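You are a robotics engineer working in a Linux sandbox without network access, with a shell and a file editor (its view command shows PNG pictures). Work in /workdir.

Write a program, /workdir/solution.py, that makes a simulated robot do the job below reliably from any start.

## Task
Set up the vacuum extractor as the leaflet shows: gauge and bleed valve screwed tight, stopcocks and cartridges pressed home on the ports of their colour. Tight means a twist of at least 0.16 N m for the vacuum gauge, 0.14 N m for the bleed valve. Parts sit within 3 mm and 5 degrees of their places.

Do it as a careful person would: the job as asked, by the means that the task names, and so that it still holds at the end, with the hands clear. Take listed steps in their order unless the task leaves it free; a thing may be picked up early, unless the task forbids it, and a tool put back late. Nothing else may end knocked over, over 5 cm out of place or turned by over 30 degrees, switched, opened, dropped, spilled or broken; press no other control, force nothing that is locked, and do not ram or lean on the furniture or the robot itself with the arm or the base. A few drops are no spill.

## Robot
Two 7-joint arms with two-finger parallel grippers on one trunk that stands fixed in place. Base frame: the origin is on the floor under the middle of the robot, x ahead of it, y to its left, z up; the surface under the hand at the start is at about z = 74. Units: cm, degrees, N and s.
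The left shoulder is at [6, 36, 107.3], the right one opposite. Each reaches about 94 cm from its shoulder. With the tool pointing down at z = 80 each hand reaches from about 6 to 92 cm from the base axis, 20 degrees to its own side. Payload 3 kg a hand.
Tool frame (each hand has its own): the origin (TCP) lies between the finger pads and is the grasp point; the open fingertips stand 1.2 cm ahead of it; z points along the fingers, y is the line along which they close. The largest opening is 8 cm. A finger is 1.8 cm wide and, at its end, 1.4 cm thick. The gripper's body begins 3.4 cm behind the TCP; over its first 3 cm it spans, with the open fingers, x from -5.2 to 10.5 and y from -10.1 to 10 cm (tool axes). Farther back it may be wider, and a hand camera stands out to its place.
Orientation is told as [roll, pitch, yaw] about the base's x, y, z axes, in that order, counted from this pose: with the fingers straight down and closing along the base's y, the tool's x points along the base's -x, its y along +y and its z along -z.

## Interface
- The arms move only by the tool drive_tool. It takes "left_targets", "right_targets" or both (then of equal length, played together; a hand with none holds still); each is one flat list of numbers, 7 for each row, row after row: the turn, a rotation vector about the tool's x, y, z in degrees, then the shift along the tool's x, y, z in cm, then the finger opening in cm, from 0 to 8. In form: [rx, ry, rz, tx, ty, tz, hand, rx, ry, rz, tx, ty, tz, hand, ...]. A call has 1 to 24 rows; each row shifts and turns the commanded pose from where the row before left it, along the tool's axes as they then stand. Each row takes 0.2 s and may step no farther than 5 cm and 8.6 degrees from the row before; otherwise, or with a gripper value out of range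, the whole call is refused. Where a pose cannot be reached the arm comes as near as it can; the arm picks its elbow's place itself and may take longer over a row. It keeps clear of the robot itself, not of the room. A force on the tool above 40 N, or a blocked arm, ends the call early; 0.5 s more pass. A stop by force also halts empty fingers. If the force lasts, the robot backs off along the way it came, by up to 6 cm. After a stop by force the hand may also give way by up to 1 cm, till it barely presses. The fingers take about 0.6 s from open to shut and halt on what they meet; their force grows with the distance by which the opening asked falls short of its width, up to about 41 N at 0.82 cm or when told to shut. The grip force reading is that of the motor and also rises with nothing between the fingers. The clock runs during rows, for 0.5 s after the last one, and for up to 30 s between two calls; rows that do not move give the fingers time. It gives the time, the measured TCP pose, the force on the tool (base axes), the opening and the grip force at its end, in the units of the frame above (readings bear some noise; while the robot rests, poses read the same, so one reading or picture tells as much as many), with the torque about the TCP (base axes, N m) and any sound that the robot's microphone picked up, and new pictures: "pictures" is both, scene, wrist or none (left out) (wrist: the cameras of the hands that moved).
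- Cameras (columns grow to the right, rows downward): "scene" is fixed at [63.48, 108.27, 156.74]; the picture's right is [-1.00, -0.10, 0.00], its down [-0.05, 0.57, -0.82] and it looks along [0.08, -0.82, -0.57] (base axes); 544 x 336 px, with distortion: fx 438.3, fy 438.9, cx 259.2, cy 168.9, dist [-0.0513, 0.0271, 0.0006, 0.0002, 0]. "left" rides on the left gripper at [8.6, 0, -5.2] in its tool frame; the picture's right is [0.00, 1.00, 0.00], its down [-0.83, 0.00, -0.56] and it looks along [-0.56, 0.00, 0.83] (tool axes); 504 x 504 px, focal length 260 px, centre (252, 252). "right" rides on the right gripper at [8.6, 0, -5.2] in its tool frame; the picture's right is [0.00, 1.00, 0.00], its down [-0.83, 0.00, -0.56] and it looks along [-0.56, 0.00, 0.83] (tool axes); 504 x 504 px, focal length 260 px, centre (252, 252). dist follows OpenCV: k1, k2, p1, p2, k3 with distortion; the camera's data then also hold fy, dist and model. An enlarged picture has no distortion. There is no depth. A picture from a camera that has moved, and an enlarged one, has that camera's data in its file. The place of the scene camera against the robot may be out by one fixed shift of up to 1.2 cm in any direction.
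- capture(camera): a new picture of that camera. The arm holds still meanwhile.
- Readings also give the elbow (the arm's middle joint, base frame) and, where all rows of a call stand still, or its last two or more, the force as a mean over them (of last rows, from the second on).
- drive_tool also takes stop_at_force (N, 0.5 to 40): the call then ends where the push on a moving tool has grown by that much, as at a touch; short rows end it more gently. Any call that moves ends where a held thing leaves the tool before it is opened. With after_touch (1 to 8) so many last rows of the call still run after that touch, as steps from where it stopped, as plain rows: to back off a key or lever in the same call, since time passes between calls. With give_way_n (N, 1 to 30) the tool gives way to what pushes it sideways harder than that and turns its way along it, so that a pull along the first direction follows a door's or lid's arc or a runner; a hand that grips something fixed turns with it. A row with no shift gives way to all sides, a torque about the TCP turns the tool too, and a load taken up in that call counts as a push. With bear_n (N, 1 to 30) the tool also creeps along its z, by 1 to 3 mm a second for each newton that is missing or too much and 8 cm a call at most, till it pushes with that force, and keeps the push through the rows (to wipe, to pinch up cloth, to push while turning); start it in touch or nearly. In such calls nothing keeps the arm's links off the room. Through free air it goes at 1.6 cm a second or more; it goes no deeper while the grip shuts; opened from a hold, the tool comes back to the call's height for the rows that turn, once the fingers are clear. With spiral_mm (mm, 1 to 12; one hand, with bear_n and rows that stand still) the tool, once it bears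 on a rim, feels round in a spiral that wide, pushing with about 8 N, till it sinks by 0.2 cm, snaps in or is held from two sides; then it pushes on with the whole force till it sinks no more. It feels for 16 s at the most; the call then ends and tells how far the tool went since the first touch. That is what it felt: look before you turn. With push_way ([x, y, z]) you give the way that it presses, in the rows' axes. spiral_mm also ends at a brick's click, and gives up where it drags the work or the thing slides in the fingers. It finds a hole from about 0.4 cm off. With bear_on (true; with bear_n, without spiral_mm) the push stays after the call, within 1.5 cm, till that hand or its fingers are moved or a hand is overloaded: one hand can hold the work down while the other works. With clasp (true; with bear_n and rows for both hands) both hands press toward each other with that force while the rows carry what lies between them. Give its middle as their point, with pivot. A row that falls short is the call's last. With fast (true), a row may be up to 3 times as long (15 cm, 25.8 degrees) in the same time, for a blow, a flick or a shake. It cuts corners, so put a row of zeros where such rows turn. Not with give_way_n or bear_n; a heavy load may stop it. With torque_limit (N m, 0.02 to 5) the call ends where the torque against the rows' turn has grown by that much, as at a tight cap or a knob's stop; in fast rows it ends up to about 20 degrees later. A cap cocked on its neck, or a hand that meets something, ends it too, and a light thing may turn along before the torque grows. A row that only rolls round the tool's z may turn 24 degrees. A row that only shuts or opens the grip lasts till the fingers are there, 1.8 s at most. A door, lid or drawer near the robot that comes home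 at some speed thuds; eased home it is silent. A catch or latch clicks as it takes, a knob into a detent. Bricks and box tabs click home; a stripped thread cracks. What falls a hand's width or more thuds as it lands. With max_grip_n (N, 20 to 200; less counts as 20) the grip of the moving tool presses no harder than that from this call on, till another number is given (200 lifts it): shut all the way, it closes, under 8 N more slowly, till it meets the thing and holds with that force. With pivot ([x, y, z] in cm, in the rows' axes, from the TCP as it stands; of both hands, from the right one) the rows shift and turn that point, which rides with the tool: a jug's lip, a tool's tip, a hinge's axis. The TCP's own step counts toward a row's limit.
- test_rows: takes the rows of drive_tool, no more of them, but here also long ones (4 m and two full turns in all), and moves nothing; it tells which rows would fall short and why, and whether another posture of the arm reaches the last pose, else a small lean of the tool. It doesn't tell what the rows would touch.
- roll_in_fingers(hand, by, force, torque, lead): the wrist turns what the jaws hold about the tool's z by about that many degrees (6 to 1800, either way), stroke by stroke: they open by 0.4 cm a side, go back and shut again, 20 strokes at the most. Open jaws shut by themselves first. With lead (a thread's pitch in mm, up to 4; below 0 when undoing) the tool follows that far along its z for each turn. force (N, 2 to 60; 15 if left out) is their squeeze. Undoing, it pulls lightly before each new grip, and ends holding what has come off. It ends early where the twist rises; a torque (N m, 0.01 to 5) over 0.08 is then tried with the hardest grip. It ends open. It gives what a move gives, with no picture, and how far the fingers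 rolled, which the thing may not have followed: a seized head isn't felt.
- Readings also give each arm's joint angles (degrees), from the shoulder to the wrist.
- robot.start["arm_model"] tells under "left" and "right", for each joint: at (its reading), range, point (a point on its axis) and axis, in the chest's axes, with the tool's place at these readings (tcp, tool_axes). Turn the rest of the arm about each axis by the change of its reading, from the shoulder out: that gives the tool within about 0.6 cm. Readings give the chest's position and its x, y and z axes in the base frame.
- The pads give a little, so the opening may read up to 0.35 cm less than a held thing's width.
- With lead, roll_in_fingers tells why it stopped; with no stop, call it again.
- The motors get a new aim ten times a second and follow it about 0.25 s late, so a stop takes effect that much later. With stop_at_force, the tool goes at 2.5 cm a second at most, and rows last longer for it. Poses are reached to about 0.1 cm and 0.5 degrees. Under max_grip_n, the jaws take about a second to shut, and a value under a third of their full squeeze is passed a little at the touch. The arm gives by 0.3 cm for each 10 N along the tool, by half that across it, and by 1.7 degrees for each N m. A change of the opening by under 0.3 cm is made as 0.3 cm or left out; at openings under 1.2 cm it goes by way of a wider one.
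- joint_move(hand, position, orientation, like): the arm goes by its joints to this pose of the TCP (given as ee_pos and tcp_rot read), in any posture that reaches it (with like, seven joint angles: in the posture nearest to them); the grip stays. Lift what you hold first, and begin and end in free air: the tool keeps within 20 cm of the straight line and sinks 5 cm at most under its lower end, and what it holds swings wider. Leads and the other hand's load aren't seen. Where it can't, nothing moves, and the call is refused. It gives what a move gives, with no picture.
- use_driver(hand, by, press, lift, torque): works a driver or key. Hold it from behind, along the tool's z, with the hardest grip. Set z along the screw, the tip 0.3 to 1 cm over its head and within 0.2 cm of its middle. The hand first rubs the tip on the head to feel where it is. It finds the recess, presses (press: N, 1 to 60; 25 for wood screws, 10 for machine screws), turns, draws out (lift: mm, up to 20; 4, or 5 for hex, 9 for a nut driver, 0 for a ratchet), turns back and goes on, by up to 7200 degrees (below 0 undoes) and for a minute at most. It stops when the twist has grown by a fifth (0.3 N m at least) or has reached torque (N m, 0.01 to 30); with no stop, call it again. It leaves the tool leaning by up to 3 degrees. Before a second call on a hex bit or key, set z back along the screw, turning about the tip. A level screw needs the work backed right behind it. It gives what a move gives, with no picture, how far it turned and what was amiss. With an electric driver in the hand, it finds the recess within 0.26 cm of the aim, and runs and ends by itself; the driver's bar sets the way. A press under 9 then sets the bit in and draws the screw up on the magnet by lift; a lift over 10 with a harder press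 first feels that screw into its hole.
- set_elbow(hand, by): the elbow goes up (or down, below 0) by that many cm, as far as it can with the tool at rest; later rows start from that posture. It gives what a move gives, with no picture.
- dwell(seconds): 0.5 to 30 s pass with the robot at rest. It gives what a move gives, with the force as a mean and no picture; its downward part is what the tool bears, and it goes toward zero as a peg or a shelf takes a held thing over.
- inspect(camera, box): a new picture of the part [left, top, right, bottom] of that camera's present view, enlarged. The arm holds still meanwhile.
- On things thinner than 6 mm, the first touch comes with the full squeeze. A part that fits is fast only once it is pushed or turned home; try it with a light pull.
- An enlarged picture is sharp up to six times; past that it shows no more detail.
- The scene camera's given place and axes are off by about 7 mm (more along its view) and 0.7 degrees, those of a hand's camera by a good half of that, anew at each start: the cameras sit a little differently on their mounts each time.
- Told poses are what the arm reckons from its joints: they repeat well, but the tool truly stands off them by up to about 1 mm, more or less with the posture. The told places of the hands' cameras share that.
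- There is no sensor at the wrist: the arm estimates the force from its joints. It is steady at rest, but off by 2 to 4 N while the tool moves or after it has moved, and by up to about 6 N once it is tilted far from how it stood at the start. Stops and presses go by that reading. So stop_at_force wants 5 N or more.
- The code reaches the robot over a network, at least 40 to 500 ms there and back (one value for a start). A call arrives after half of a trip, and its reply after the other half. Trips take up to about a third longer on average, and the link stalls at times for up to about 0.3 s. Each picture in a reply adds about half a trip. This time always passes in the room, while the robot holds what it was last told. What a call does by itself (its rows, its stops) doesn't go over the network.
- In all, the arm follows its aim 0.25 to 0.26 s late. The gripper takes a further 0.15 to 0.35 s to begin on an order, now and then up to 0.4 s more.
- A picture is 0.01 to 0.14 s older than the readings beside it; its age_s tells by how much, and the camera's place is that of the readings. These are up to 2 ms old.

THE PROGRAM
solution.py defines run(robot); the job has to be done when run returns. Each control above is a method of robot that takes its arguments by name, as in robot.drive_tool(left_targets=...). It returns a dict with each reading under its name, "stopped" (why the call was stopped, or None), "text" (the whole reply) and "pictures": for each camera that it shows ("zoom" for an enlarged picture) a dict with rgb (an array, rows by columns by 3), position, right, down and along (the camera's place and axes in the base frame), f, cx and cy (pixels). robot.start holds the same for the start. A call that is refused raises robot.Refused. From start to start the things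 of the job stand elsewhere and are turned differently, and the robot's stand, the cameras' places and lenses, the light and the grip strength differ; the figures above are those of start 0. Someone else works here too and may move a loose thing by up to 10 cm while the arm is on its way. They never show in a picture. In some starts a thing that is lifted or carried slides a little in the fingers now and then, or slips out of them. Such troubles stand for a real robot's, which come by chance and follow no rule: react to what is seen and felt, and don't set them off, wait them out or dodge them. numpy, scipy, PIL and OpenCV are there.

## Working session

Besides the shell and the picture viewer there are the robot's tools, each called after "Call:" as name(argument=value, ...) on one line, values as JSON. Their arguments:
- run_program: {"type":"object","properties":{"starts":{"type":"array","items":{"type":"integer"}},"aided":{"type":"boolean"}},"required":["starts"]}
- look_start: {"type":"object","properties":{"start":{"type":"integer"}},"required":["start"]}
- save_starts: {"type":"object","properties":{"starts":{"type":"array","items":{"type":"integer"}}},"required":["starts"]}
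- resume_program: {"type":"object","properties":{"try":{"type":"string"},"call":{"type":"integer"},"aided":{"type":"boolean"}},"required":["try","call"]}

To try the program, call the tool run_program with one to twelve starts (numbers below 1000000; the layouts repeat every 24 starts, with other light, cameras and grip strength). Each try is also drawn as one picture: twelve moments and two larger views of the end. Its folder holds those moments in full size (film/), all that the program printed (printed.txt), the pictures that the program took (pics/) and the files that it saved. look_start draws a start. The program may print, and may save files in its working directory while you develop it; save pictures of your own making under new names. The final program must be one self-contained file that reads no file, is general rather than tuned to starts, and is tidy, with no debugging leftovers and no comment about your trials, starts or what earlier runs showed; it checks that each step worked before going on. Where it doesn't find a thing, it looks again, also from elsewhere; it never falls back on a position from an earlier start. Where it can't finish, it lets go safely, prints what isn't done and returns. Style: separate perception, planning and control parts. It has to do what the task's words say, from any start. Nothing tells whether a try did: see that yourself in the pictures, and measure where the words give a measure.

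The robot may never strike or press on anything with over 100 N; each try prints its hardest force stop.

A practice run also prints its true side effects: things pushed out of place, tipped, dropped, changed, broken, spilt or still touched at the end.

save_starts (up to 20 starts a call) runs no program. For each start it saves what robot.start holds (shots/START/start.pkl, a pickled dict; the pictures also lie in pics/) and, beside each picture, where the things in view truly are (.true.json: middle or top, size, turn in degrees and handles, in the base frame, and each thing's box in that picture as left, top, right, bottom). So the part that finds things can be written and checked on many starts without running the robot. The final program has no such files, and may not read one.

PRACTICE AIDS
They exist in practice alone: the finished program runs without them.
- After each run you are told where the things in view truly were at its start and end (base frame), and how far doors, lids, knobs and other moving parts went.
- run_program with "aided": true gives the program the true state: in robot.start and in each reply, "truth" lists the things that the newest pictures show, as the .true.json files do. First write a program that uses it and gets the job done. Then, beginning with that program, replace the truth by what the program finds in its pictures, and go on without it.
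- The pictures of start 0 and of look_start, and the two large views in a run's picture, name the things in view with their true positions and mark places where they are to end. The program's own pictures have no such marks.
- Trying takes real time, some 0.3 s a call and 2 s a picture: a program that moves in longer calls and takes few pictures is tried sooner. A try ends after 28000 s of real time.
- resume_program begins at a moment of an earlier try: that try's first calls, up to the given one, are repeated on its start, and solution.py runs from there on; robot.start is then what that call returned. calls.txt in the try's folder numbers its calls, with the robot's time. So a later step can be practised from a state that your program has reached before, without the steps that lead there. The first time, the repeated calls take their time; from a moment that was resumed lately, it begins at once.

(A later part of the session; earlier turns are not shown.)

View /workdir/tmp/m.png

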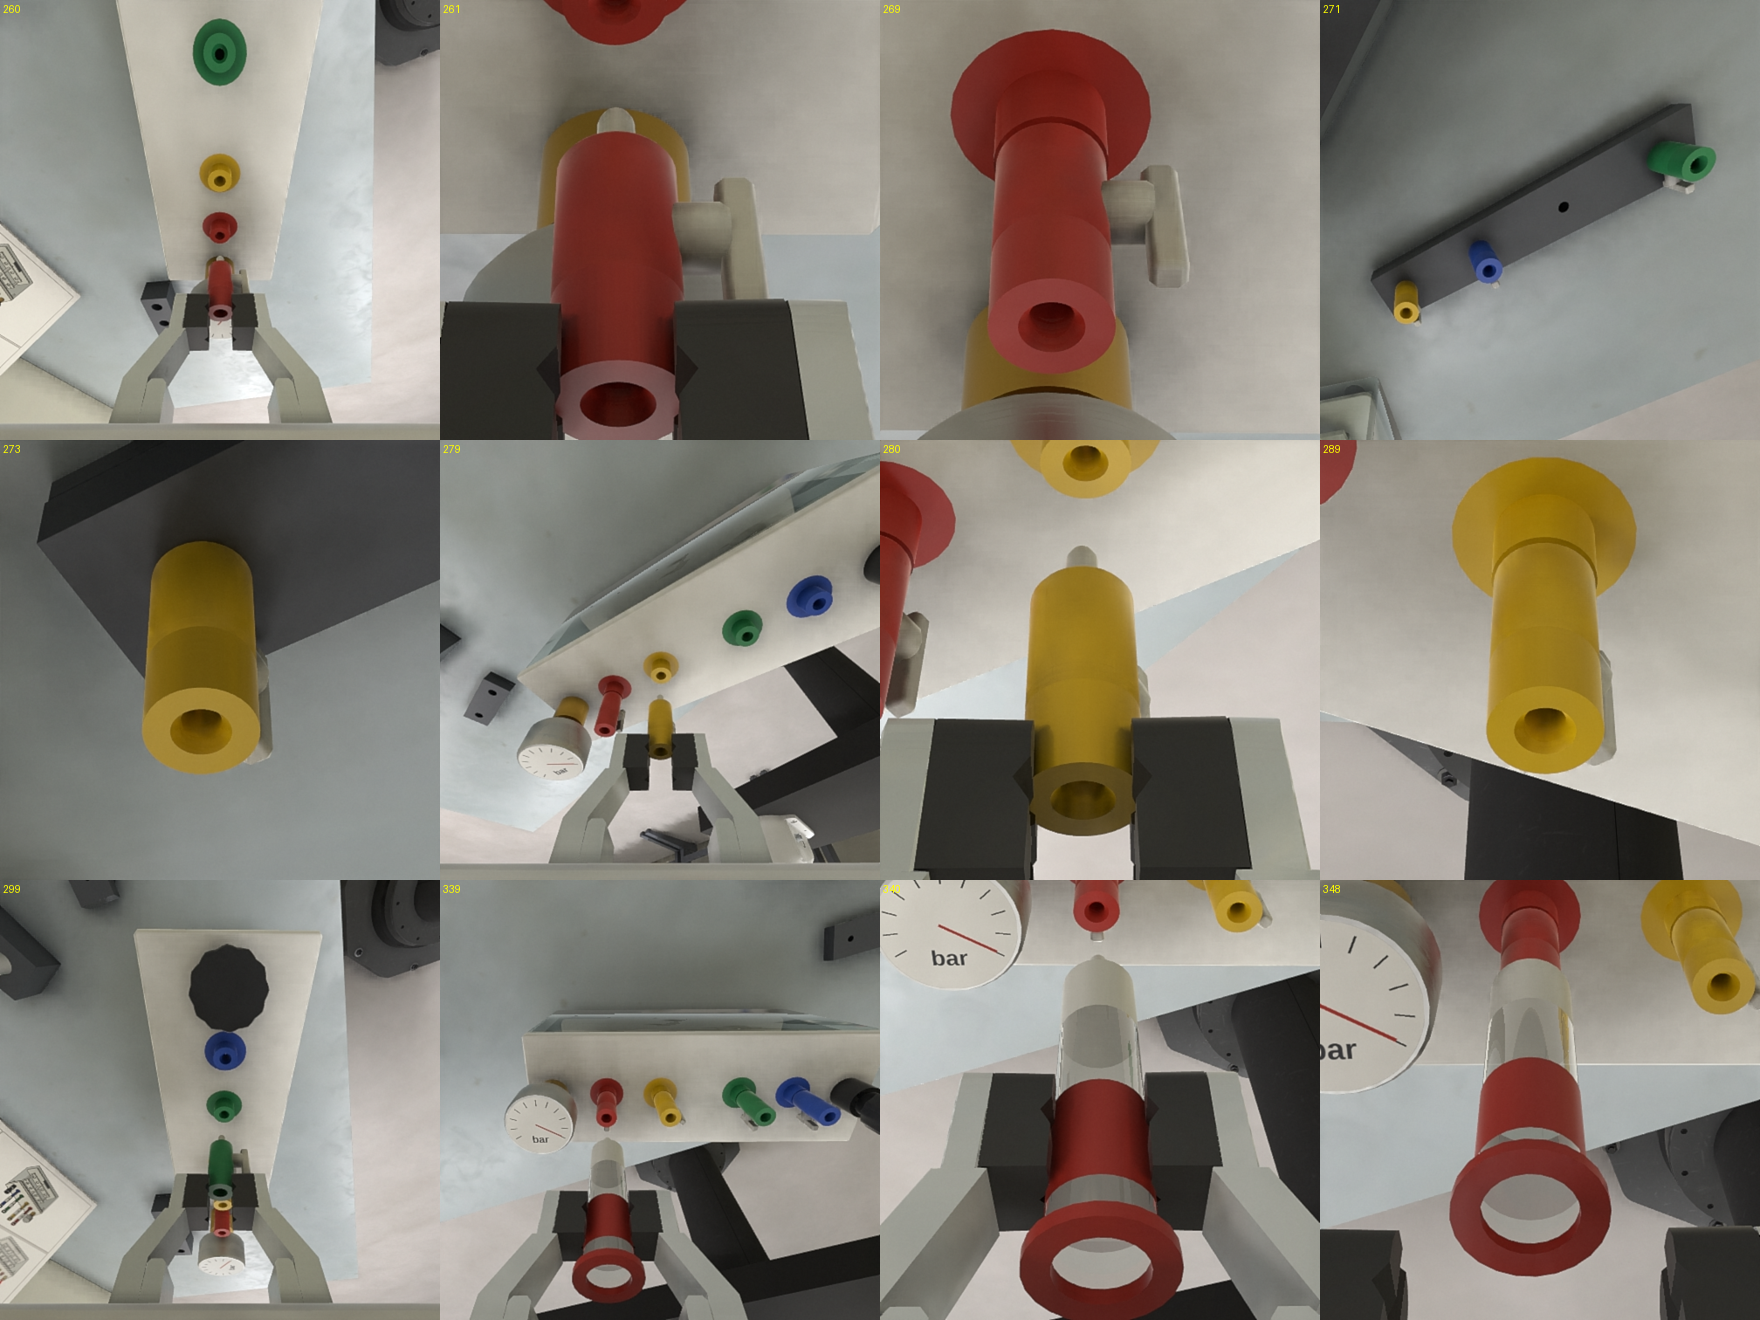

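```bash
cd /workdir && cat src/2_perception.py
```

```text
# ======================================================================
# Perception
# ======================================================================

class View:
    """A picture with its camera, and the things known to stand in the way."""

    def __init__(self, picture, correction, screens=()):
        self.rgb = picture["rgb"]
        self.smooth = cv2.GaussianBlur(self.rgb.astype(np.float32), (0, 0), 0.8)
        self.told = camera_pose(picture)
        self.pose = self.told @ correction
        self.focal = picture["f"]
        self.centre = np.array([picture["cx"], picture["cy"]]) - 0.5
        self.size = np.array(self.rgb.shape[1::-1])
        self.screens = list(screens)
        self.fields = {}

    @property
    def eye(self):
        return self.pose[:3, 3]

    def project(self, points):
        local = (points - self.eye) @ self.pose[:3, :3]
        return self.centre + self.focal * local[..., :2] / np.maximum(local[..., 2:], 0.1)

    def normals(self, points, tangents):
        along = self.project(points + 0.01 * tangents) - self.project(points)
        along /= np.linalg.norm(along, axis=-1, keepdims=True) + 1e-12
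        return np.stack([-along[..., 1], along[..., 0]], -1)

    def scale(self, point):
        """Pixels per cm at a point."""
        return self.focal / max(1.0, (point - self.eye) @ self.pose[:3, 2])

    def shows(self, points):
        pixels = self.project(points)
        return ((pixels > 3) & (pixels < self.size - 4)).all(1) & ~hidden(points, self.eye, self.screens)

    def edges(self, shape, pose):
        """The edge points of a shape that show in this picture, with their tangents."""
        points, tangents = shape.edges(apply(inv(pose), self.eye))
        points, tangents = apply(pose, points), tangents @ pose[:3, :3].T
        shown = self.shows(points)
        return points[shown], tangents[shown]

    def field(self, blur=0.0):
        """Edge directions as doubled angles; the length saturates at 1 with the contrast."""
        if not self.fields:
            gx, gy = (cv2.Sobel(self.smooth, cv2.CV_32F, *order, scale=1 / 8) for order in ((1, 0), (0, 1)))
            field = np.dstack([(gx * gx - gy * gy).sum(2), (2 * gx * gy).sum(2)])
            power = np.linalg.norm(field, axis=2, keepdims=True)
            self.fields[0] = field / (power + max(6.0, 10 * float(np.median(power))))
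        blur = round(2 * blur) / 2
        if blur not in self.fields:
            self.fields[blur] = cv2.GaussianBlur(self.fields[0], (0, 0), blur)
        return self.fields[blur]

    def colours(self, points):
        """The colours at those of the points that show."""
        pixels = np.rint(self.project(points[self.shows(points)])).astype(int)
        return self.smooth[pixels[:, 1], pixels[:, 0]]


def hidden(points, eye, screens, margin=0.04):
    """Which of the points lie behind one of the screens, given as (shape, pose)."""
    behind = np.zeros(len(points), bool)
    for shape, pose in screens:
        back = inv(pose)
        behind |= shape.hides(apply(back, points), apply(back, eye), margin)
    return behind


def screens_of(things):
    return [(thing.shape, thing.pose) for thing in things]


def camera_pose(picture):
    pose = frame(*picture["position"])
    axes = np.column_stack([picture["right"], picture["down"], picture["along"]])
    pose[:3, :3] = Rotation.from_matrix(axes).as_matrix()
    return pose


def sweep(view, shape, pose, shifts, blur, most=160):
    """How well the picture's edges agree with the shape, for each shift of its pose."""
    points, tangents = view.edges(shape, pose)
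    if len(points) < 8:
        return np.zeros(len(shifts))
    some = np.unique(np.linspace(0, len(points) - 1, most).astype(int))
    points, tangents = points[some], tangents[some]
    axes = view.pose[:3, :3]
    local, offsets = np.float32((points - view.eye) @ axes), np.float32(shifts @ axes)
    zoom = np.float32(view.focal) / np.maximum(offsets[:, 2:] + local[:, 2], np.float32(0.1))
    u, v = ((offsets[:, k:k + 1] + local[:, k]) * zoom + np.float32(view.centre[k]) for k in (0, 1))
    seen = cv2.remap(view.field(blur), u, v, cv2.INTER_LINEAR).reshape(len(shifts), -1)
    return seen @ np.float32(doubled(view.normals(points, tangents))).ravel() / len(points)


def doubled(directions):
    return np.c_[directions[:, 0] ** 2 - directions[:, 1] ** 2, 2 * directions.prod(1)]


def candidates(views, shape, poses, spans, steps, count=1, axes=np.eye(3), alike=10):
    """Those of the poses, each shifted along the axes within the spans, that agree best with the pictures.

    Of neighbours that differ by less than the angle alike, only the best is given.
    """
    steps = np.broadcast_to(steps, len(spans))
    ranges = (np.arange(-limit, limit + 1) for limit in np.rint(spans / steps))
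    grid = np.stack(np.meshgrid(*ranges), -1).reshape(-1, len(spans))
    shifts = grid * steps @ axes[:len(spans)]
    blurs = [0.45 * steps[0] * view.scale(apply(poses[0], shape.points.mean(0))) for view in views]
    scores = np.array([sum(sweep(view, shape, pose, shifts, blur) for view, blur in zip(views, blurs))
                       for pose in poses])
    turns = Rotation.from_matrix(np.array(poses)[:, :3, :3])
    found = []
    for _ in range(count):
        row, column = np.unravel_index(scores.argmax(), scores.shape)
        found.append(moved(poses[row], shifts[column]))
        similar = np.degrees((turns[row].inv() * turns).magnitude()) <= alike
        scores[np.ix_(similar, np.linalg.norm(grid - grid[column], axis=1) < 2.5 + alike // 30)] = -np.inf
    return found


def spun(pose, angles):
    """The pose turned about the upright through its origin, by each of the angles."""
    return [frame(*pose[:3, 3], angle) @ frame(*-pose[:3, 3]) @ pose for angle in angles]


def tipped(pose, height, tilts, step, spins=(0,)):
    """The pose tipped to all sides by each tilt, about the point of its axis at that height, and spun."""
    pivot = frame(0, 0, height)
    return [pose @ pivot @ turn(tilt * np.cos(side), tilt * np.sin(side), 0) @ turn(0, 0, spin) @ inv(pivot)
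            for tilt in tilts for spin in spins
            for side in np.linspace(0, 2 * np.pi, max(1, round(360 * np.sin(np.radians(tilt)) / step)), False)]


def edge_offsets(view, pixels, normals, reach):
    """Where the picture's edge lies along each normal (pixels), and its contrast."""
    steps = np.arange(-reach - 1, reach + 1.01, 0.5)
    profile = 0
    for side in (-2, 0, 2):
        spots = pixels[:, None] + steps[:, None] * normals[:, None] + side * (normals[:, None, ::-1] * (-1, 1))
        profile = profile + cv2.remap(view.smooth, spots.astype(np.float32), None, cv2.INTER_CUBIC,
                                      borderMode=cv2.BORDER_REPLICATE) / 3
    slope = np.linalg.norm(profile[:, 2:] - profile[:, :-2], axis=2)
    before, middle, after, steps = slope[:, :-2], slope[:, 1:-1], slope[:, 2:], steps[2:-2]
    merit = np.where((middle >= before) & (middle > after), middle, 0) * np.exp(-(steps / reach) ** 2)
    best = (np.arange(len(pixels)), merit.argmax(1))
    bend = np.minimum(before[best] - 2 * middle[best] + after[best], -1e-6)
    offsets = steps[best[1]] + np.clip(0.25 * (before[best] - after[best]) / bend, -0.5, 0.5)
    return offsets, np.where(merit[best] > 0, middle[best], 0)


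def edge_equations(view, shape, pose, reach, frames):
    """Weighted linear equations for the small motions, in the frames, that lay the shape on the picture."""
    points, tangents = view.edges(shape, pose)
    if len(points) == 0:
        return np.zeros((0, 6 * len(frames))), np.zeros(0)
    normals = view.normals(points, tangents)
    offsets, contrast = edge_offsets(view, view.project(points), normals, reach)
    weight = np.sqrt(np.clip((contrast - 1.5) / 8, 0, 1) / (1 + (offsets / max(0.6, reach / 4)) ** 2))
    local = (points - view.eye) @ view.pose[:3, :3]
    pull = np.c_[normals, -(normals * local[:, :2]).sum(1) / local[:, 2]] * (view.focal / local[:, 2:])
    pull = pull @ view.pose[:3, :3].T
    columns = []
    for about in frames:
        columns += [pull @ about[:3, :3], np.cross(points - about[:3, 3], pull) @ about[:3, :3] * np.pi / 180]
    weight /= EDGE_NOISE
    return np.hstack(columns) * weight[:, None], offsets * weight


def twist(motion):
    return frame(*motion[:3]) @ turn(*motion[3:])


# The error of one edge point in pixels, allowing for neighbours that err alike.
EDGE_NOISE = 2.5
# How far a pose is trusted: along x, y, z and about x, y, z.
STANDING = (3, 3, 0.06, 0.1, 0.1, 20)
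LOOSE = (3, 3, 3, 30, 30, 30)


def fit(views, shape, guess, trust, slack=0.25, about=None):
    """The pose that lays the shape's edges on the pictures', from a guess that is off by up to the slack."""
    about = upright(guess) if about is None else about
    prior = np.diag(1 / np.array(trust, float))
    motion, pose = np.zeros(6), guess
    for share in (1, 1, 0.6, 0.6, 0.3, 0.3, 0.15, 0.1, 0, 0):
        blocks = [edge_equations(view, shape, pose, max(2.5, share * slack * view.scale(pose[:3, 3])),
                                 [about @ frame(*motion[:3])]) for view in views]
        matrix = np.vstack([block[0] for block in blocks] + [prior])
        wanted = np.concatenate([block[1] for block in blocks] + [-prior @ motion])
        motion = motion + np.linalg.lstsq(matrix, wanted, rcond=None)[0]
        pose = about @ twist(motion) @ inv(about) @ guess
    return pose


def edge_marks(views, shape, pose):
    """For each edge point of the shape that shows, how well its picture bears it out: 1 at best."""
    marks = [np.zeros(0)]
    for view in views:
        points, tangents = view.edges(shape, pose)
        if len(points):
            seen = cv2.remap(view.field(), np.float32(view.project(points))[None], None, cv2.INTER_LINEAR)[0]
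            marks.append((seen * doubled(view.normals(points, tangents))).sum(1))
    return np.concatenate(marks)


def agreement(views, shape, pose):
    """The share, roughly, of the shape's edges that the pictures bear out."""
    marks = edge_marks(views, shape, pose)
    return float(marks.sum() / max(len(marks), 30))


def lever_spin(views, shape, pose):
    """The angle by which the pictures clearly show a part's lever to be turned from the pose."""
    def evidence(spin):
        turned = pose @ turn(0, 0, spin)
        if apply(turned, shape.lever)[2] < BENCH - 0.05:
            return -np.inf
        return (edge_marks(views, shape, turned) - 0.3).sum() + 2.5 * (spin == 0)

    return max(range(0, 360, 4), key=evidence)


def standing(pose):
    return frame(*pose[:2, 3], BENCH, yaw_of(pose))


def best_fit(views, shape, guesses, trust, slack, about=None):
    """The agreement and the pose of the best fit; the first guess has the benefit of the doubt."""
    poses = [fit(views, shape, guess, trust, slack, about) for guess in guesses]
    marks = [agreement(views, shape, pose) for pose in poses]
    pose = poses[np.argmax(np.add(marks, 0.05 * (np.arange(len(marks)) == 0)))]
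    if shape.lever and (spin := lever_spin(views, shape, pose)):
        pose = fit(views, shape, pose @ turn(0, 0, spin), trust, slack / 3, about)
    return agreement(views, shape, pose), pose


def fit_standing(view, shape, pose):
    """Agreement and pose of a thing that stands on the bench within about 2 cm of a pose."""
    pose = standing(pose)
    rough = candidates([view], shape, spun(pose, range(-5, 6)), (2, 2), 0.2)[0]
    return best_fit([view], shape, [pose, rough], STANDING, 0.25)


def fit_uncalibrated(view, shape, pose):
    """Agreement and pose of a standing thing as a camera shows it whose place may be off in any direction."""
    rough = candidates([view], shape, spun(pose, range(-4, 5)), (4.8, 4.8, 2.1), 0.3, 3)
    return best_fit([view], shape, rough, (3, 3, 1, 1, 1, 20), 0.4)


def fit_held(view, shape, pose, tool):
    """Agreement and pose of a part that may have slid, swung and turned between the pads."""
    def guesses(angles, spans, steps, count, alike=10):
        poses = [tool @ turn(*rotation) @ inv(tool) @ pose for rotation in itertools.product(*angles)]
        return candidates([view], shape, poses, spans, steps, count, (tool @ turn(0, -55, 0))[:3, [0, 2, 1]].T, alike)

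    rocked = guesses(((0, -1, 1, -2, 2), (0,), (0,)), (0.25, 0.2, 0.2), (0.05, 0.2, 0.04), 2)
    swung = guesses(((0,), np.arange(-15, 15.1, 1.5), (0,)), (1.4, 1.4, 0.15), (0.08, 0.2, 0.05), 8)
    best = best_fit([view], shape, [*rocked, pose, *swung], (0.3, 0.08, 0.3, 1, 3, 1.5), 0.15, tool)
    if best[0] > 0.65:
        return best
    turned = guesses(((0, -3, 3), range(-24, 25, 4), range(-12, 13, 2)), (1.2, 1.2, 0.15), 0.15, 6, 4)
    other = best_fit([view], shape, turned, (0.3, 0.08, 0.3, 2, 3, 3), 0.15, tool)
    return other if other[0] > best[0] + 0.12 else best


def search_bench(view, shape, middle, spans):
    """Where on the bench a thing that faces the robot shows best: (agreement, pose), the best first."""
    found = []
    for rough in candidates([view], shape, spun(frame(*middle, BENCH), range(-170, -9, 4)), spans, 0.55, 12):
        near = candidates([view], shape, spun(rough, np.arange(-4, 4.1, 1.33)), (0.6, 0.6), 0.15)
        found.append(best_fit([view], shape, near, (3, 3, 0.2, 0.2, 0.2, 20), 0.3))
    return sorted(found, key=first, reverse=True)


def calibrate(groups, shape, poses):
    """The correction of a hand camera's mount, from groups of views of one standing thing.

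    The views of a group differ only by a turn of the wrist. The poses are the thing's as each
    view shows it by the told mount. Gives the correction and the thing's pose.
    """
    views = [view for group in groups for view in group]
    seen = [inv(view.told) @ pose for view, pose in zip(views, poses)]
    corners = np.array(list(itertools.product((-8, 8), (-3, 3), (0, 6))), float)
    start = frame(*np.mean([pose[:2, 3] for pose in poses], 0), BENCH, yaw_of(poses[0]))
    trust = np.r_[[0.6] * 3, [0.6] * 3, 5, 5, 0.01, 0.1, 0.1, 20, ([0.04] * 3 + [0.06] * 3) * len(groups)]
    values = np.zeros(len(trust))
    for reach in (None, None, 8, 5, 4, 3, 2.5, 2.5, 2.5):
        correction, pose = twist(values[:6]), start @ twist(values[6:12])
        matrix, wanted = [np.diag(1 / trust)], [-values / trust]
        for index, group in enumerate(groups):
            columns = np.r_[:12, 12 + 6 * index:18 + 6 * index]
            there = pose @ twist(values[columns[12:]])
            for view in group:
                view.pose = view.told @ correction
                frames = [view.pose, there, there]
                if reach is None:
                    shown = apply(view.pose @ seen[views.index(view)], corners)
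                    block, error = point_equations(apply(there, corners), shown, frames)
                else:
                    block, error = edge_equations(view, shape, there, reach, frames)
                rows = np.zeros((len(error), len(values)))
                rows[:, columns] = block * np.repeat([-1, 1, 1], 6)
                matrix.append(rows)
                wanted.append(error)
        values = values + np.linalg.lstsq(np.vstack(matrix), np.concatenate(wanted), rcond=None)[0]
    return twist(values[:6]), start @ twist(values[6:12])


def point_equations(points, targets, frames):
    """Linear equations for the small motions, in the frames, that bring points onto targets."""
    pull, spots = np.tile(np.eye(3), (len(points), 1)) / 0.15, np.repeat(points, 3, 0)
    columns = []
    for about in frames:
        columns += [pull @ about[:3, :3], np.cross(spots - about[:3, 3], pull) @ about[:3, :3] * np.pi / 180]
    return np.hstack(columns), (targets - points).ravel() / 0.15


HUES = {"red": 2, "yellow": 46, "green": 145, "blue": 225}


def hue_masks(rgb):
    """For each strong colour, the pixels that have it."""
    hue, saturation, value = cv2.split(cv2.cvtColor(np.float32(rgb) / 255, cv2.COLOR_RGB2HSV))
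    return {name: (saturation > 0.36) & (value > 0.1) & (np.abs(wrap(hue - own)) < 25) for name, own in HUES.items()}


def colour_name(colours):
    """The name of the strong colour that most of the samples have, or None."""
    if len(colours) == 0:
        return None
    votes = {name: mask.mean() for name, mask in hue_masks(colours[None]).items()}
    name = max(votes, key=votes.get)
    return name if votes[name] > 0.4 else None


def ring_colour(view, pose, x, z, radius):
    return colour_name(view.colours(apply(pose, Shape().ring(x, 0, z, radius).points)))


# For each small part: the height of its most telling patch, that patch's tones beside the part's colour,
# and the tilts in which the part comes to rest on the bench.
TELLTALE = {"tube": (8.15, ("white",), (0, 90, 180)), "gauge": (2.4, ("white", "yellow"), (50, 90, 180)),
            "valve": (2.6, ("black",), (69, 180)), "stopcock": (2.3, (), (90, 180)),
            "cartridge": (5.7, (), (87, 180))}


# The height and the radius of the ring on which a part shows its colour; the gauge's stem is of yellow brass.
COLOURED = {"stopcock": (3.1, 0.5), "cartridge": (5.7, 0.7), "gauge": (0.9, 0.4)}


def part_colour(view, part, pose):
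    return ring_colour(view, pose, 0, *COLOURED[part.kind])


def colour_fits(views, part, pose):
    """Tells that no picture shows another colour there than the part's own, if it has one."""
    return part.colour is None or all(part_colour(view, part, pose) in (None, part.colour) for view in views)


def telltales(view, part, things, count):
    """Points where the picture has a lost part's tones and no known thing accounts for them; the likeliest first."""
    x, y = np.meshgrid(np.arange(FRONT + 1, BACK + 2, 0.25), np.arange(-60, 60, 0.25))
    points = np.dstack([x, y, np.full(x.shape, BENCH + 1)])
    pixels = np.float32(view.project(points))
    rgb = cv2.remap(view.smooth, pixels, None, cv2.INTER_LINEAR, borderMode=cv2.BORDER_REPLICATE)
    grey = rgb.mean(2)
    around = cv2.medianBlur(np.uint8(grey), 61) + 1.0
    patch, ground = (cv2.morphologyEx(grey, cv2.MORPH_OPEN, np.ones((size, size), np.uint8)) for size in (4, 17))
    masks = {**hue_masks(rgb), "black": grey < 0.55 * around,
             "white": np.clip(3 * (patch / np.maximum(ground, around) - 1.08), 0, 1)}
    weight = np.max([masks[tone] for tone in TELLTALE[part.kind][1] or (part.colour,)], axis=0).astype(np.float32)
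    weight *= ((pixels > 0) & (pixels < view.size - 1)).all(2)
    marked = weight > 0
    supports = [thing for thing in things if thing.kind in (*STOCK, "lid")]
    blind = view.screens[:1] + screens_of(thing for thing in things if thing not in supports)
    weight[marked] *= np.where(hidden(points[marked], view.eye, screens_of(supports), 0.2), 0.2, 1)
    weight[marked] *= ~hidden(points[marked], view.eye, blind, 0.35)
    distance = np.hypot(x - part.pose[0, 3], y - part.pose[1, 3])
    weight = cv2.GaussianBlur(weight, (0, 0), 2.5) / (1 + (distance / 25) ** 2)
    found = []
    while len(found) < count and weight.max() > 0.025:
        best = points[np.unravel_index(weight.argmax(), weight.shape)]
        weight[np.linalg.norm(points - best, axis=2) < 3.5] = 0
        ray = np.linspace(best, view.eye, 60)
        found.append(ray[np.argmin(hidden(ray, view.eye, screens_of(supports), 0.0))])
    return found


def refine(views, shape, guesses, height, spins=(0,), axes=np.eye(3)):
    """Agreement and pose of the fit from each rough guess at a thing that may lie in any way."""
    for guess in guesses:
        near = candidates(views, shape, tipped(guess, height, (0, 4, 8), 4, spins), (0.2, 0.2, 0.4), (0.1, 0.1, 0.2),
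                          1, axes)
        yield best_fit(views, shape, near, LOOSE, 0.25, guess @ frame(0, 0, height))


def fit_fallen(views, part, point, eye):
    """Agreements and poses of a small part whose telling patch lies on the line from the point to the eye."""
    height, _, rests = TELLTALE[part.kind]
    ray = (eye - point) / np.linalg.norm(eye - point)
    axes = Rotation.align_vectors([ray], [(0, 0, 1)])[0].as_matrix().T
    skin, span = part.shape.skin(), 2 if part.kind == "gauge" else 1
    spins = (0, 90, 180, 270) if part.shape.lever else (0,)
    guesses = []
    for tilts, step, depth, count in ((rests, 6, 0, 3), (range(0, 181, 15), 15, part.shape.height / 3, 6)):
        poses = tipped(frame(*point) @ frame(0, 0, -height), height, tilts, step, spins)
        poses = [moved(pose, ray * (depth + (point[2] - 1 - apply(pose, skin)[:, 2].min()) / ray[2])) for pose in poses]
        guesses += candidates(views, part.shape, poses, (span, span, depth + 0.3), (0.2, 0.2, 0.3), count, axes, 20)
    return refine(views, part.shape, guesses, height, axes=axes)


# The angles by which the long parts may come to rest rolled about their length.
ROLLS = {"lid": (0, 20, -20), "rack": (0, 20, -20, 45, -45, 75, -75, 106, -106)}


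def fit_askew(views, shape, guesses):
    """Agreements and poses of a long part that lies within about 1 cm and 10 degrees of one of the guesses."""
    middle = shape.height / 2
    near = [candidates(views, shape, tipped(guess, middle, (0, 5, 10), 5, (-4, 0, 4)), (0.8, 0.8, 1.2), 0.4)[0]
            for guess in guesses]
    return sorted(refine(views, shape, near, middle, (0, -2, 2)), key=first, reverse=True)


def search_askew(views, part):
    """Agreements and poses of a long part that has come down near its last place, perhaps on top of something."""
    shape, skin, guesses = part.shape, part.shape.skin(1.0), []
    for roll in ROLLS[part.kind]:
        rolled = turn(roll, 0, 0) @ frame(z=-shape.height / 2)
        poses = [upright(part.pose) @ turn(0, 0, yaw) @ turn(0, pitch, 0) @ rolled
                 for yaw in range(-88, 89, 8) for pitch in (0, 10, -10, 20, -20, 32, -32)]
        poses = [raised(pose, BENCH + 6 - apply(pose, skin)[:, 2].min()) for pose in poses]
        guesses += candidates(views, shape, poses, (14, 14, 6), 1.2, 3, alike=25)
    return fit_askew(views, shape, guesses)


def fit_perched(views, part, spot):
    """Agreement and pose of a part that stands at a spot, however it is turned there."""
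    rough = candidates(views, part.shape, [spot], (0.3, 0.3, 0.8), 0.1, 2)
    return best_fit(views, part.shape, [spot, *rough], (0.3, 0.3, 0.4, 2, 2, 10), 0.2)
```

```bash
cd /workdir && cat runs/055_start204/pics/280_zoom.json; cat exp.sh; ls tmp/*.py | tr '\n' ' '; grep -n "def stopcock_shape" -A22 src/1_geometry.py
```

```text
{"position": [72.4, -0.75, 98.89], "right": [-0.7621, -0.6474, 0.0046], "down": [-0.5334, 0.6319, 0.5623], "along": [-0.367, 0.426, -0.827], "f": 1150.0, "cx": 229.9, "cy": -53.1, "age_s": 0.022}#!/bin/sh
cat src/[1-5]_*.py devtail.py ${1:-body.py} > solution.py && python -c "import solution"
tmp/5_job_old.py tmp/a1.py tmp/a2.py tmp/a3.py tmp/b1.py tmp/b2.py tmp/b3.py tmp/b5.py tmp/b6.py tmp/b7.py tmp/b9.py tmp/b_drop.py tmp/b_hook.py tmp/b_rows.py tmp/b_slip.py tmp/b_tank.py tmp/b_twist.py tmp/cal.py tmp/cal2.py tmp/e1.py tmp/e2.py tmp/e3.py tmp/e4.py tmp/e5.py tmp/e6.py tmp/final_045.py tmp/final_055.py tmp/lsdrops.py tmp/mont.py tmp/r1.py tmp/sub.py tmp/t_g.py tmp/t_g2.py tmp/t_g3.py tmp/t_held.py tmp/t_long.py tmp/t_long2.py tmp/t_r.py tmp/t_spin.py tmp/t_spin2.py tmp/t_spin3.py tmp/t_spin4.py tmp/t_tank.py tmp/t_x.py tmp/x1.py 363:def stopcock_shape():
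364-    shape = Shape().ring(0, 0, 3.49, 0.622, 32).ring(0, 0, 3.49, 0.323, 16).ring(0, 0, 0.864, 0.622, 32)
365-    shape.pillar(0, 0, 0.62, 0.9, 3.4).ring(0, 0, 0.05, 0.177, 16).pillar(0, 0, 0.184, 0.1, 0.7)
366-    shape.cylinder(0, 0, 0.615, 0.8, 3.49).cylinder(0, 0, 0.18, 0, 0.8)
367-    shape.pillar(0, -1.2, 0.215, 1.07, 2.69).ring(0, -1.2, 2.69, 0.215, 16).ring(0, -1.2, 1.07, 0.215, 16)
368-    shape.dome(0, -1.2, 2.59, 0.21, 1).dome(0, -1.2, 1.17, 0.21, -1)
369-    shape.lever = (0, -1.2, 1.9)
370-    return shape.cylinder(0, -1.2, 0.215, 1.07, 2.69).box((-0.28, -1.0, 1.4), (0.28, -0.5, 1.95))
371-
372-
373-def cartridge_shape():
374-    shape = Shape().ring(0, 0, 7.4, 1.046, 40).ring(0, 0, 7.4, 0.655).ring(0, 0, 7.21, 1.054, 32)
375-    shape.ring(0, 0, 4.82, 0.794, 32).ring(0, 0, 6.61, 0.804, 32).ring(0, 0, 1.17, 0.77).ring(0, 0, 0.06, 0.18, 16)
376-    shape.pillar(0, 0, 0.794, 4.82, 6.6).pillar(0, 0, 0.77, 1.2, 4.8).pillar(0, 0, 0.185, 0.1, 0.7)
377-    return shape.cylinder(0, 0, 0.77, 1.1, 7.2).cylinder(0, 0, 1.045, 7.2, 7.4).cylinder(0, 0, 0.18, 0, 1.1)
378-
379-
380-def holder_shape(half_x, half_y, height):
381-    shape = Shape().rectangle(half_x, half_y, height).rectangle(half_x, half_y, 0.02)
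382-    return shape.box((-half_x, -half_y, -0.5), (half_x, half_y, height))
383-
384-
385-def hand_shape(opening):
```

```bash
cd /workdir && cat devtail.py | head -150; echo -----; cat tmp/b7.py; echo ----; cat tmp/t_spin4.py
```

```text
# ---------------------------------------------------------------- dev only
import pickle as _pk, traceback as _tb, time as _time
LOG = []; NCALL = [0]
import builtins as _bi
_lf = []
def print(*a):
    if not _lf: _lf.append(open('log.txt', 'w'))
    _bi.print(*a, file=_lf[0], flush=True)
def say(arm, tag=''):
    r = arm.readings; h = arm.side
    st = (r.get('stopped') or '').replace('the force on the tool changed by as much as was asked', 'touch').split('; the commanded')[0].replace('stopped in ', '')
    print(tag, 'call', NCALL[0], 't', r['time'], r[h+'_ee_pos'], r[h+'_tcp_rot'], 'F', r[h+'_ft_force'], 'Tz', r[h+'_wrist_torque'][2], 'o', r[h+'_opening'], r[h+'_finger_force'], st[:130], r.get('heard') or '')
def keep(view, tag, items=()):
    LOG.append(dict(tag=tag, rgb=cv2.imencode('.jpg', view.rgb, [1, 97, cv2.IMWRITE_JPEG_SAMPLING_FACTOR, cv2.IMWRITE_JPEG_SAMPLING_FACTOR_444])[1].ravel(), told=view.told, pose=view.pose, f=view.focal, centre=view.centre, screens=[(s.solids, p) for s, p in view.screens],
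                    marks=[view.project(view.edges(s, p)[0]) for s, p in items], poses=[p for s, p in items], call=NCALL[0]))
def ps(p): return '(%.2f %.2f %.2f | yaw %.2f tilt %.2f)' % (*p[:3, 3], yaw_of(p), tilt_of(p))
def pl(p): return '(%.2f %.2f %.2f | dir %.0f tilt %.1f)' % (*p[:3, 3], bearing(p[:, 2]), tilt_of(p))
def dump(): _pk.dump(LOG, open('log.pkl', 'wb'))
def _wrap(name):
    f = getattr(Job, name)
    def g(self, arm, x, *a, **k):
        thing = x.base if name == 'measure_seat' else x
        before = thing.pose.copy()
        out = f(self, arm, x, *a, **k)
        mark, view = out
        d = inv(arm.pose if name == 'measure_held' else upright(before))
        ch = (d @ thing.pose)[:3, 3] - (d @ before)[:3, 3]
        extra = part_colour(view, thing, thing.pose) if thing.colour and name == 'measure' else ''
        print('  [%d] %s %s %.2f %s change %s rot %s' % (len(LOG), name, thing, mark, ps(thing.pose), ch.round(2), rotvec(d @ thing.pose @ inv(before) @ inv(d)).round(2)), extra)
        keep(view, f'{name} {thing}', [(thing.whole, thing.pose)]); LOG[-1]['tool'] = arm.pose; LOG[-1]['before'] = before
        return out
    setattr(Job, name, g)
for _n in ('locate', 'measure', 'measure_held', 'measure_seat', 'measure_seated'): _wrap(_n)
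_sb = search_bench
def search_bench(view, shape, middle, spans):
    r = _sb(view, shape, middle, spans)
    print('  [%d] search %.2f %s next %.2f' % (len(LOG), r[0][0], ps(r[0][1]), max([b for b, Q in r if apart(Q, r[0][1])[0] > 1] + [0])))
    keep(view, 'search', [(shape, r[0][1])]); return r
_cal = calibrate
def calibrate(groups, shape, poses):
    c, P = _cal(groups, shape, poses)
    print('  calib', c[:3, 3].round(2), rotvec(c).round(2), ps(P), [round(agreement([v], shape, P), 2) for g in groups for v in g]); return c, P
_fp = fit_perched
def fit_perched(views, part, spot):
    m, P = _fp(views, part, spot)
    print('  [%d] perched %s %.2f %s off %s' % (len(LOG), part, m, ps(P), (P - spot)[:3, 3].round(2)))
    for v in views: keep(v, f'perched {part}', [(part.shape, P)])
    return m, P
_tt = telltales
def telltales(view, part, things, count):
    r = _tt(view, part, things, count)
    print('  [%d] telltales %s' % (len(LOG), part), [p.round(1).tolist() for p in r]); keep(view, f'overview {part}')
    LOG[-1]['marks'] = [view.project(np.array(r))] if r else []; LOG[-1]['things'] = [(t.kind, t.pose) for t in things]; LOG[-1]['lost'] = part.pose
    return r
_sa = search_askew
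def search_askew(views, part):
    r = _sa(views, part); print('  [%d] askew' % len(LOG), [(round(m, 2), apply(p, (0, 0, part.shape.height / 2)).round(1).tolist(), round(yaw_of(p)), round(tilt_of(p))) for m, p in r[:2]])
    for v in views: keep(v, 'askew', [(part.shape, r[0][1])])
    return r
_so = Job.settle_on
def _s(self, part, views, fits):
    fits = sorted(fits, key=first, reverse=True); ok = _so(self, part, views, fits)
    P = part.pose if ok else fits[0][1]
    print('  [%d] settle %s %s' % (len(LOG), part, ok), pl(P), [(round(m, 2), round(tilt_of(p)), round(clearance(apply(p, part.shape.skin()), [t for t in self.others(part) if t is not part.home], from_above=False), 2)) for m, p in fits[:3]])
    for v in views: keep(v, f'settle {part}', [(part.shape, P)]); LOG[-1]['things'] = [(t.kind, t.pose) for t in self.others(part)]
    return ok
Job.settle_on = _s
def truth_of(J, part):
    T = {}
    for cam in ('scene', 'left', 'right'):
        for t in J.arms['left'].robot.capture(camera=cam).get('truth', []):
            if part.kind in t['name'] and (part.colour or '') in t['name']: T[tuple(t['centre'])] = (t['centre'], t['yaw'], t['tilt'])
    known = [apply(t.pose, (0, 0, t.shape.height / 2)) for t in J.others(part) if t.kind == part.kind]
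    return [t for t in T.values() if all(np.linalg.norm(t[0] - q) > 1 for q in known)]
_find = Job.find
def _f(self, part, seat):
    mark(self, 'find ' + str(part)); print('  lost at', ps(part.pose))
    try: _find(self, part, seat)
    finally: print('  FOUND' if not part.lost else '  NOT FOUND', part, 'on', part.carrier, 'mid', apply(part.pose, (0, 0, part.shape.height / 2)).round(1), pl(part.pose), 'truth', truth_of(self, part) if 'truth' in self.arms['left'].robot.start else '')
Job.find = _f
_pr = plan_rescue
def plan_rescue(part, slots, things):
    t = _time.process_time(); side, tool, opening = _pr(part, slots, things)
    print('  rescue', side, 'lean', split(tool, side).round(0), 'hold', (inv(part.pose) @ tool)[:3, 3].round(2), 'axis in tool', (inv(tool) @ part.pose)[:3, 2].round(2), opening, 'cpu %.0f' % (_time.process_time() - t))
    return side, tool, opening
_pl = plan_lay
def plan_lay(kind, grip, side, things, start):
    t = _time.process_time(); tool = _pl(kind, grip, side, things, start)
    print('  lay', side, tool[:3, 3].round(1), split(tool, side).round(0), pl(tool @ grip), 'cpu %.0f' % (_time.process_time() - t)); return tool
_call = Arm.call
def _c(self, control, **a):
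    s = _call(self, control, **a)
    if s or control != 'drive_tool' or self.readings.get('heard'): say(self, '    ' + control[:5] + ' ' + str({k: v for k, v in a.items() if 'targets' not in k and k not in ('hand', 'push_way')}) + ' ' + str(self.readings.get('fingers rolled', '') if control != 'drive_tool' else ''))
    self.readings.pop('heard', None)
    return s
Arm.call = _c
_mv = Arm.move
def _m(self, *goals, **k):
    _mv(self, *goals, **k); d, a = apart(self.pose, goals[-1])
    if d > 0.9 or a > 2.5: print('    !short %.2f cm %.1f deg' % (d, a), goals[-1][:3, 3].round(1), split(goals[-1], self.side).round(0), 'margin %.1f' % reach_margin(goals[-1], self.side), self.readings['text'][:200].replace('\n', ' '))
Arm.move = _m
_gr = Arm.grasp
def _g(self, thing, *a):
    try: _gr(self, thing, *a)
    finally: print('    grasp', thing, 'o', self.opening, 'call', NCALL[0])
Arm.grasp = _g
_ins = Job.insert
def _i(self, arm, part, seat, *a):
    try: _ins(self, arm, part, seat, *a)
    finally: print('    inserted', seat.base, ps(inv(seat.pose) @ part.pose), 'lean %.0f' % np.linalg.norm(split(arm.pose, arm.side)[:3]), 'yaw %.0f' % split(arm.pose, arm.side)[3], 'o', arm.opening)
Job.insert = _i
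class Counted:
    def __init__(s, robot): s.r = robot; s.start = robot.start; s.Refused = robot.Refused
    def __getattr__(s, n):
        def f(**k): NCALL[0] += 1; return getattr(s.r, n)(**k)
        return f
def state_of(J):
    idx = lambda c: J.things.index(c) if c in J.things else (c.side if c is not None else None)
    return dict(things=[(t.kind, t.colour, t.pose.round(5).tolist(), idx(t.carrier), idx(t.home), t.lost, t.fast, [h.round(4).tolist() for h in t.bad_holds]) for t in J.things], arms=[(a.correction.tolist(), a.jaws, a.width) for a in J.arms.values()], ports=J.ports, done=[J.things.index(t) for t in DONE], call=NCALL[0])
DONE = []
def load_state(J, S):
    J.things = [Thing(e[0], np.array(e[2])) for e in S['things']]
    for t, (k, c, p, i, h, lost, fast, bad) in zip(J.things, S['things']):
        t.colour, t.lost, t.fast, t.home, t.bad_holds = c, lost, fast, None if h is None else J.things[h], [np.array(b) for b in bad]
        if i is not None: t.put(np.array(p), J.arms[i] if isinstance(i, str) else J.things[i])
    for a, (c, j, w) in zip(J.arms.values(), S['arms']): a.correction, a.jaws, a.width = np.array(c), j, w
    J.ports = S['ports']; DONE[:] = [J.things[i] for i in S['done']]; NCALL[0] = S['call']
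_T0 = _time.time(); STATES = {}
def mark(J, name):
    print('== %s call %d t %.0f real %.0f cpu %.0f' % (name, NCALL[0], J.arms['left'].readings['time'], _time.time() - _T0, _time.process_time()))
    STATES[NCALL[0]] = state_of(J); _pk.dump(STATES, open('states.pkl', 'wb'))
_inst = Job.install
def _in(self, part, *a):
    if part in DONE: return
    mark(self, str(part)); _inst(self, part, *a); DONE.append(part)
Job.install = _in
_dt = Job.draw_tank
def _d(self): mark(self, 'tank'); return _dt(self)
Job.draw_tank = _d

# forced slips: SLIPS[part] = rows of motion after the grasp at which the fingers open for a moment
SLIPS = {}
_drive = Arm.drive
def _dr(self, rows, **o):
    part = self.load[0] if self.load else None
    if part in SLIPS and not o and any(np.abs(r).max() > 0 for r in rows):
        k = SLIPS[part]
        if k >= len(rows): SLIPS[part] -= len(rows)
-----
STATE = {'things': [('lid', None, [[0.34224, 0.93961, 7e-05, 64.86399], [-0.93961, 0.34224, -0.0002, 9.80116], [-0.00021, 0.0, 1.0, 83.2911], [0.0, 0.0, 0.0, 1.0]], 12, None, False, False, []), ('stopcock holder', None, [[-0.20569, 0.97862, -0.0001, 73.62193], [-0.97862, -0.20569, -5e-05, -15.48427], [-7e-05, 9e-05, 1.0, 74.00357], [0.0, 0.0, 0.0, 1.0]], None, None, False, False, []), ('stopcock', 'yellow', [[0.34224, 0.93961, 7e-05, 63.90597], [-0.93961, 0.34224, -0.0002, 12.43135], [-0.00021, 0.0, 1.0, 86.9417], [0.0, 0.0, 0.0, 1.0]], 0, 1, False, True, []), ('stopcock', 'blue', [[0.34224, 0.93961, 7e-05, 67.12302], [-0.93961, 0.34224, -0.0002, 3.59899], [-0.00021, 0.0, 1.0, 86.93971], [0.0, 0.0, 0.0, 1.0]], 0, 1, False, True, []), ('stopcock', 'red', [[0.34224, 0.93961, 7e-05, 62.60546], [-0.93961, 0.34224, -0.0002, 16.00188], [-0.00021, 0.0, 1.0, 86.9425], [0.0, 0.0, 0.0, 1.0]], 0, 1, False, True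, []), ('stopcock', 'green', [[0.34224, 0.93961, 7e-05, 65.82251], [-0.93961, 0.34224, -0.0002, 7.16952], [-0.00021, 0.0, 1.0, 86.94051], [0.0, 0.0, 0.0, 1.0]], 0, 1, False, True, []), ('cartridge holder', None, [[0.14066, 0.99006, -0.0001, 81.69498], [-0.99006, 0.14066, -6e-05, -20.50851], [-5e-05, 0.0001, 1.0, 74.02072], [0.0, 0.0, 0.0, 1.0]], None, None, False, False, []), ('cartridge', 'green', [[0.14066, 0.99006, -0.0001, 80.74548], [-0.99006, 0.14066, -6e-05, -13.82565], [-5e-05, 0.0001, 1.0, 74.54103], [0.0, 0.0, 0.0, 1.0]], 6, 6, False, False, []), ('cartridge', 'red', [[0.76619, 0.64261, 7e-05, 62.60564], [-0.64261, 0.76619, -0.0002, 16.00136], [-0.00018, 0.00011, 1.0, 89.5425], [0.0, 0.0, 0.0, 1.0]], 0, 6, False, True, []), ('cartridge', 'blue', [[0.14066, 0.99006, -0.0001, 82.01142], [-0.99006, 0.14066, -6e-05, -22.73617], [-5e-05, 0.0001, 1.0, 74.54062], [0.0, 0.0, 0.0, 1.0]], 6, 6, False, False, []), ('cartridge', 'yellow', [[0.14066, 0.99006, -0.0001, 82.64439], [-0.99006, 0.14066, -6e-05, -27.19144], [-5e-05, 0.0001, 1.0, 74.54041], [0.0, 0.0, 0.0, 1.0]], 6, 6, False, False, []), ('rack', None, [[0.34126, 0.93997, -0.00025, 64.9024], [-0.93997, 0.34126, 0.00013, 9.81649], [0.00021, 0.00019, 1.0, 74.97351], [0.0, 0.0, 0.0, 1.0]], 12, None, False, False, []), ('tank', None, [[0.342, 0.9397, -5e-05, 64.78774], [-0.9397, 0.342, 0.00027, 9.9191], [0.00027, -4e-05, 1.0, 73.97434], [0.0, 0.0, 0.0, 1.0]], None, None, False, False, []), ('tube holder', None, [[-0.09581, 0.9954, 5e-05, 84.33345], [-0.9954, -0.09581, -0.00018, 33.20765], [-0.00017, -7e-05, 1.0, 74.0347], [0.0, 0.0, 0.0, 1.0]], None, None, False, False, []), ('tube', None, [[0.17285, 0.98495, -0.00025, 63.94676], [-0.98495, 0.17285, 0.00013, 12.44845], [0.00017, 0.00022, 1.0, 75.37292], [0.0, 0.0, 0.0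, 1.0]], 11, 13, False, False, []), ('tube', None, [[0.34126, 0.93997, -0.00025, 65.85783], [-0.93997, 0.34126, 0.00013, 7.18463], [0.00021, 0.00019, 1.0, 75.3741], [0.0, 0.0, 0.0, 1.0]], 11, 13, False, False, []), ('tube', None, [[-0.17444, 0.98467, -0.00025, 62.64997], [-0.98467, -0.17444, 0.00013, 16.02033], [9e-05, 0.00027, 1.0, 75.37212], [0.0, 0.0, 0.0, 1.0]], 11, 13, False, False, []), ('tube', None, [[0.4993, 0.86643, -0.00025, 67.15463], [-0.86643, 0.4993, 0.00013, 3.61275], [0.00024, 0.00015, 1.0, 75.3749], [0.0, 0.0, 0.0, 1.0]], 11, 13, False, False, []), ('fitting holder', None, [[0.38277, 0.92384, -0.00011, 71.73844], [-0.92384, 0.38277, -3e-05, 28.77963], [1e-05, 0.00011, 1.0, 74.01764], [0.0, 0.0, 0.0, 1.0]], None, None, False, False, []), ('gauge', None, [[0.34224, 0.93961, 7e-05, 61.30499], [-0.93961, 0.34224, -0.0002, 19.57231], [-0.00021, 0.0, 1.0, 87.4433], [0.0, 0.0, 0.0, 1.0]], 0, 18, False, True, []), ('valve', None, [[0.86614, 0.4998, 7e-05, 68.42356], [-0.4998, 0.86614, -0.0002, 0.02836], [-0.00016, 0.00014, 1.0, 87.43891], [0.0, 0.0, 0.0, 1.0]], 0, 18, False, True, [])], 'arms': [([[0.9999980125756882, 0.0007480713183720817, -0.001848035166453306, 0.038718018319984046], [-0.0007641260815404303, 0.9999618440504602, -0.008702100581741895, -0.23085128631455634], [0.0018414548610619567, 0.008703495418845925, 0.9999604283227856, 0.6744185384427945], [0.0, 0.0, 0.0, 1.0]], 3.91, 2.51), ([[0.9999988501430284, -0.0011930737313523955, 0.0009361023942179639, -0.19801069240793195], [0.0011931893116883903, 0.9999992805945882, -0.00012292100026227508, 0.13323880495949486], [-0.0009359550669643911, 0.00012403780629213274, 0.9999995543012682, 0.3746269877338311], [0.0, 0.0, 0.0, 1.0]], 3.0, 1.48)], 'ports': {'red': -6.6, 'yellow': -2.8, 'green': 2.8, 'blue': 6.6},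 'done': [11, 14, 15, 16, 17, 0, 19, 20, 4, 2, 5, 3, 8], 'call': 298}

def run(robot):
    J = Job(Counted(robot)); load_state(J, STATE); arm = J.arms['right']; tank, lid = J.the('tank'), J.the('lid'); before = tank.pose
    part = [c for c in J.every('cartridge') if c.colour == 'red'][0]
    hooked = arm.opening > 2
    arm.jaws = 3
    if hooked: arm.rise(4)
    else: arm.grip(3); J.unhook(arm, part); arm.rise(4)
    for _ in range(2):
        with suppress(Trouble): J.sight(arm, tank, tool_at((0, -2, tank.whole.height + 14), 90, 15)); break
    print('moved', apart(before, tank.pose))
    _bf = best_fit
    def bf(views, shape, guesses, *a):
        print('   marks', [round(agreement(views, shape, fit(views, shape, g, STANDING, 0.4)), 2) for g in guesses]); r = _bf(views, shape, guesses, *a); keep(views[0], 'label', [(shape, r[1])]); return r
    globals()['best_fit'] = bf
    for side in ('right', 'left'):
        for b in ([before] if hooked else [before @ frame(*v) for v in ((1.2, 0, 0, 0), (0, 1.5, 0, 0), (6, -4, 0, 20))]):
            P = J.locate_label(J.arms[side], b); print(side, 'label vs lid', np.round(apart(P, tank.pose), 2), differ(P, tank.pose))
    J.leave(); dump()
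----
from t_spin import *
def base():
    s = Shape().ring(0, 0, 3.49, 0.622, 32).ring(0, 0, 3.49, 0.323, 16).ring(0, 0, 0.864, 0.622, 32)
    s.pillar(0, 0, 0.62, 0.9, 3.4).ring(0, 0, 0.05, 0.177, 16).pillar(0, 0, 0.184, 0.1, 0.7)
    s.cylinder(0, 0, 0.615, 0.8, 3.49).cylinder(0, 0, 0.18, 0, 0.8); s.lever=(0,-1.2,1.9)
    return s.cylinder(0,-1.2,0.215,1.07,2.69).box((-0.28, -1.0, 1.4), (0.28, -0.5, 1.95)).pillar(0,-1.2,0.215,1.07,2.69)
M={'ring':base().ring(0,-1.2,2.69,.215,16).ring(0,-1.2,1.07,.215,16),
   'both':base().ring(0,-1.2,2.69,.215,16).ring(0,-1.2,1.07,.215,16).dome(0,-1.2,2.59,.21,1).dome(0,-1.2,1.17,.21,-1),
   'cham':base().ring(0,-1.2,2.69,.215,16).ring(0,-1.2,1.07,.215,16).ring(0,-1.2,2.78,.12,8).ring(0,-1.2,0.98,.12,8)}
L=logs('023_start55'); F=[]
for i,p in enumerate(L):
    if p['tag'].startswith('settle') and L[i+1]['tag'].startswith('settle'):
        VV=[load_view(p),load_view(L[i+1])]; P=p['poses'][0]; S=SHAPES['stopcock']
        F.append((VV,best_fit(VV,S,[P],LOOSE,0.2,P@frame(0,0,2.3))[1]))
A=np.arange(-180,180,4)
for name,S in M.items():
    res={}
    for r,i,t,v,P in V:
        if (r,i) in (('56',72),('56',74)): continue
        m=np.array([(edge_marks([v],S,P@turn(0,0,a))-.3).sum() for a in A]); e=round(bearing(apply(inv(P),v.eye))/60)*60
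        res.setdefault(e,[]).append(m[np.abs(A)<5].max()-m[np.abs(A)>9].max())
    for VV,P in F:
        m=np.array([(edge_marks(VV,S,P@turn(0,0,a))-.3).sum() if apply(P@turn(0,0,a),S.lever)[2]>73.95 else -99 for a in A])
        res.setdefault(999,[]).append(m[np.abs(A)<9].max()-m[np.abs(A)>25].max())
    print(name,{k:(round(min(x),1).item(),round(np.median(x),1).item()) for k,x in res.items()},'fallen marks',np.round([agreement(VV,S,P) for VV,P in F],2))
```

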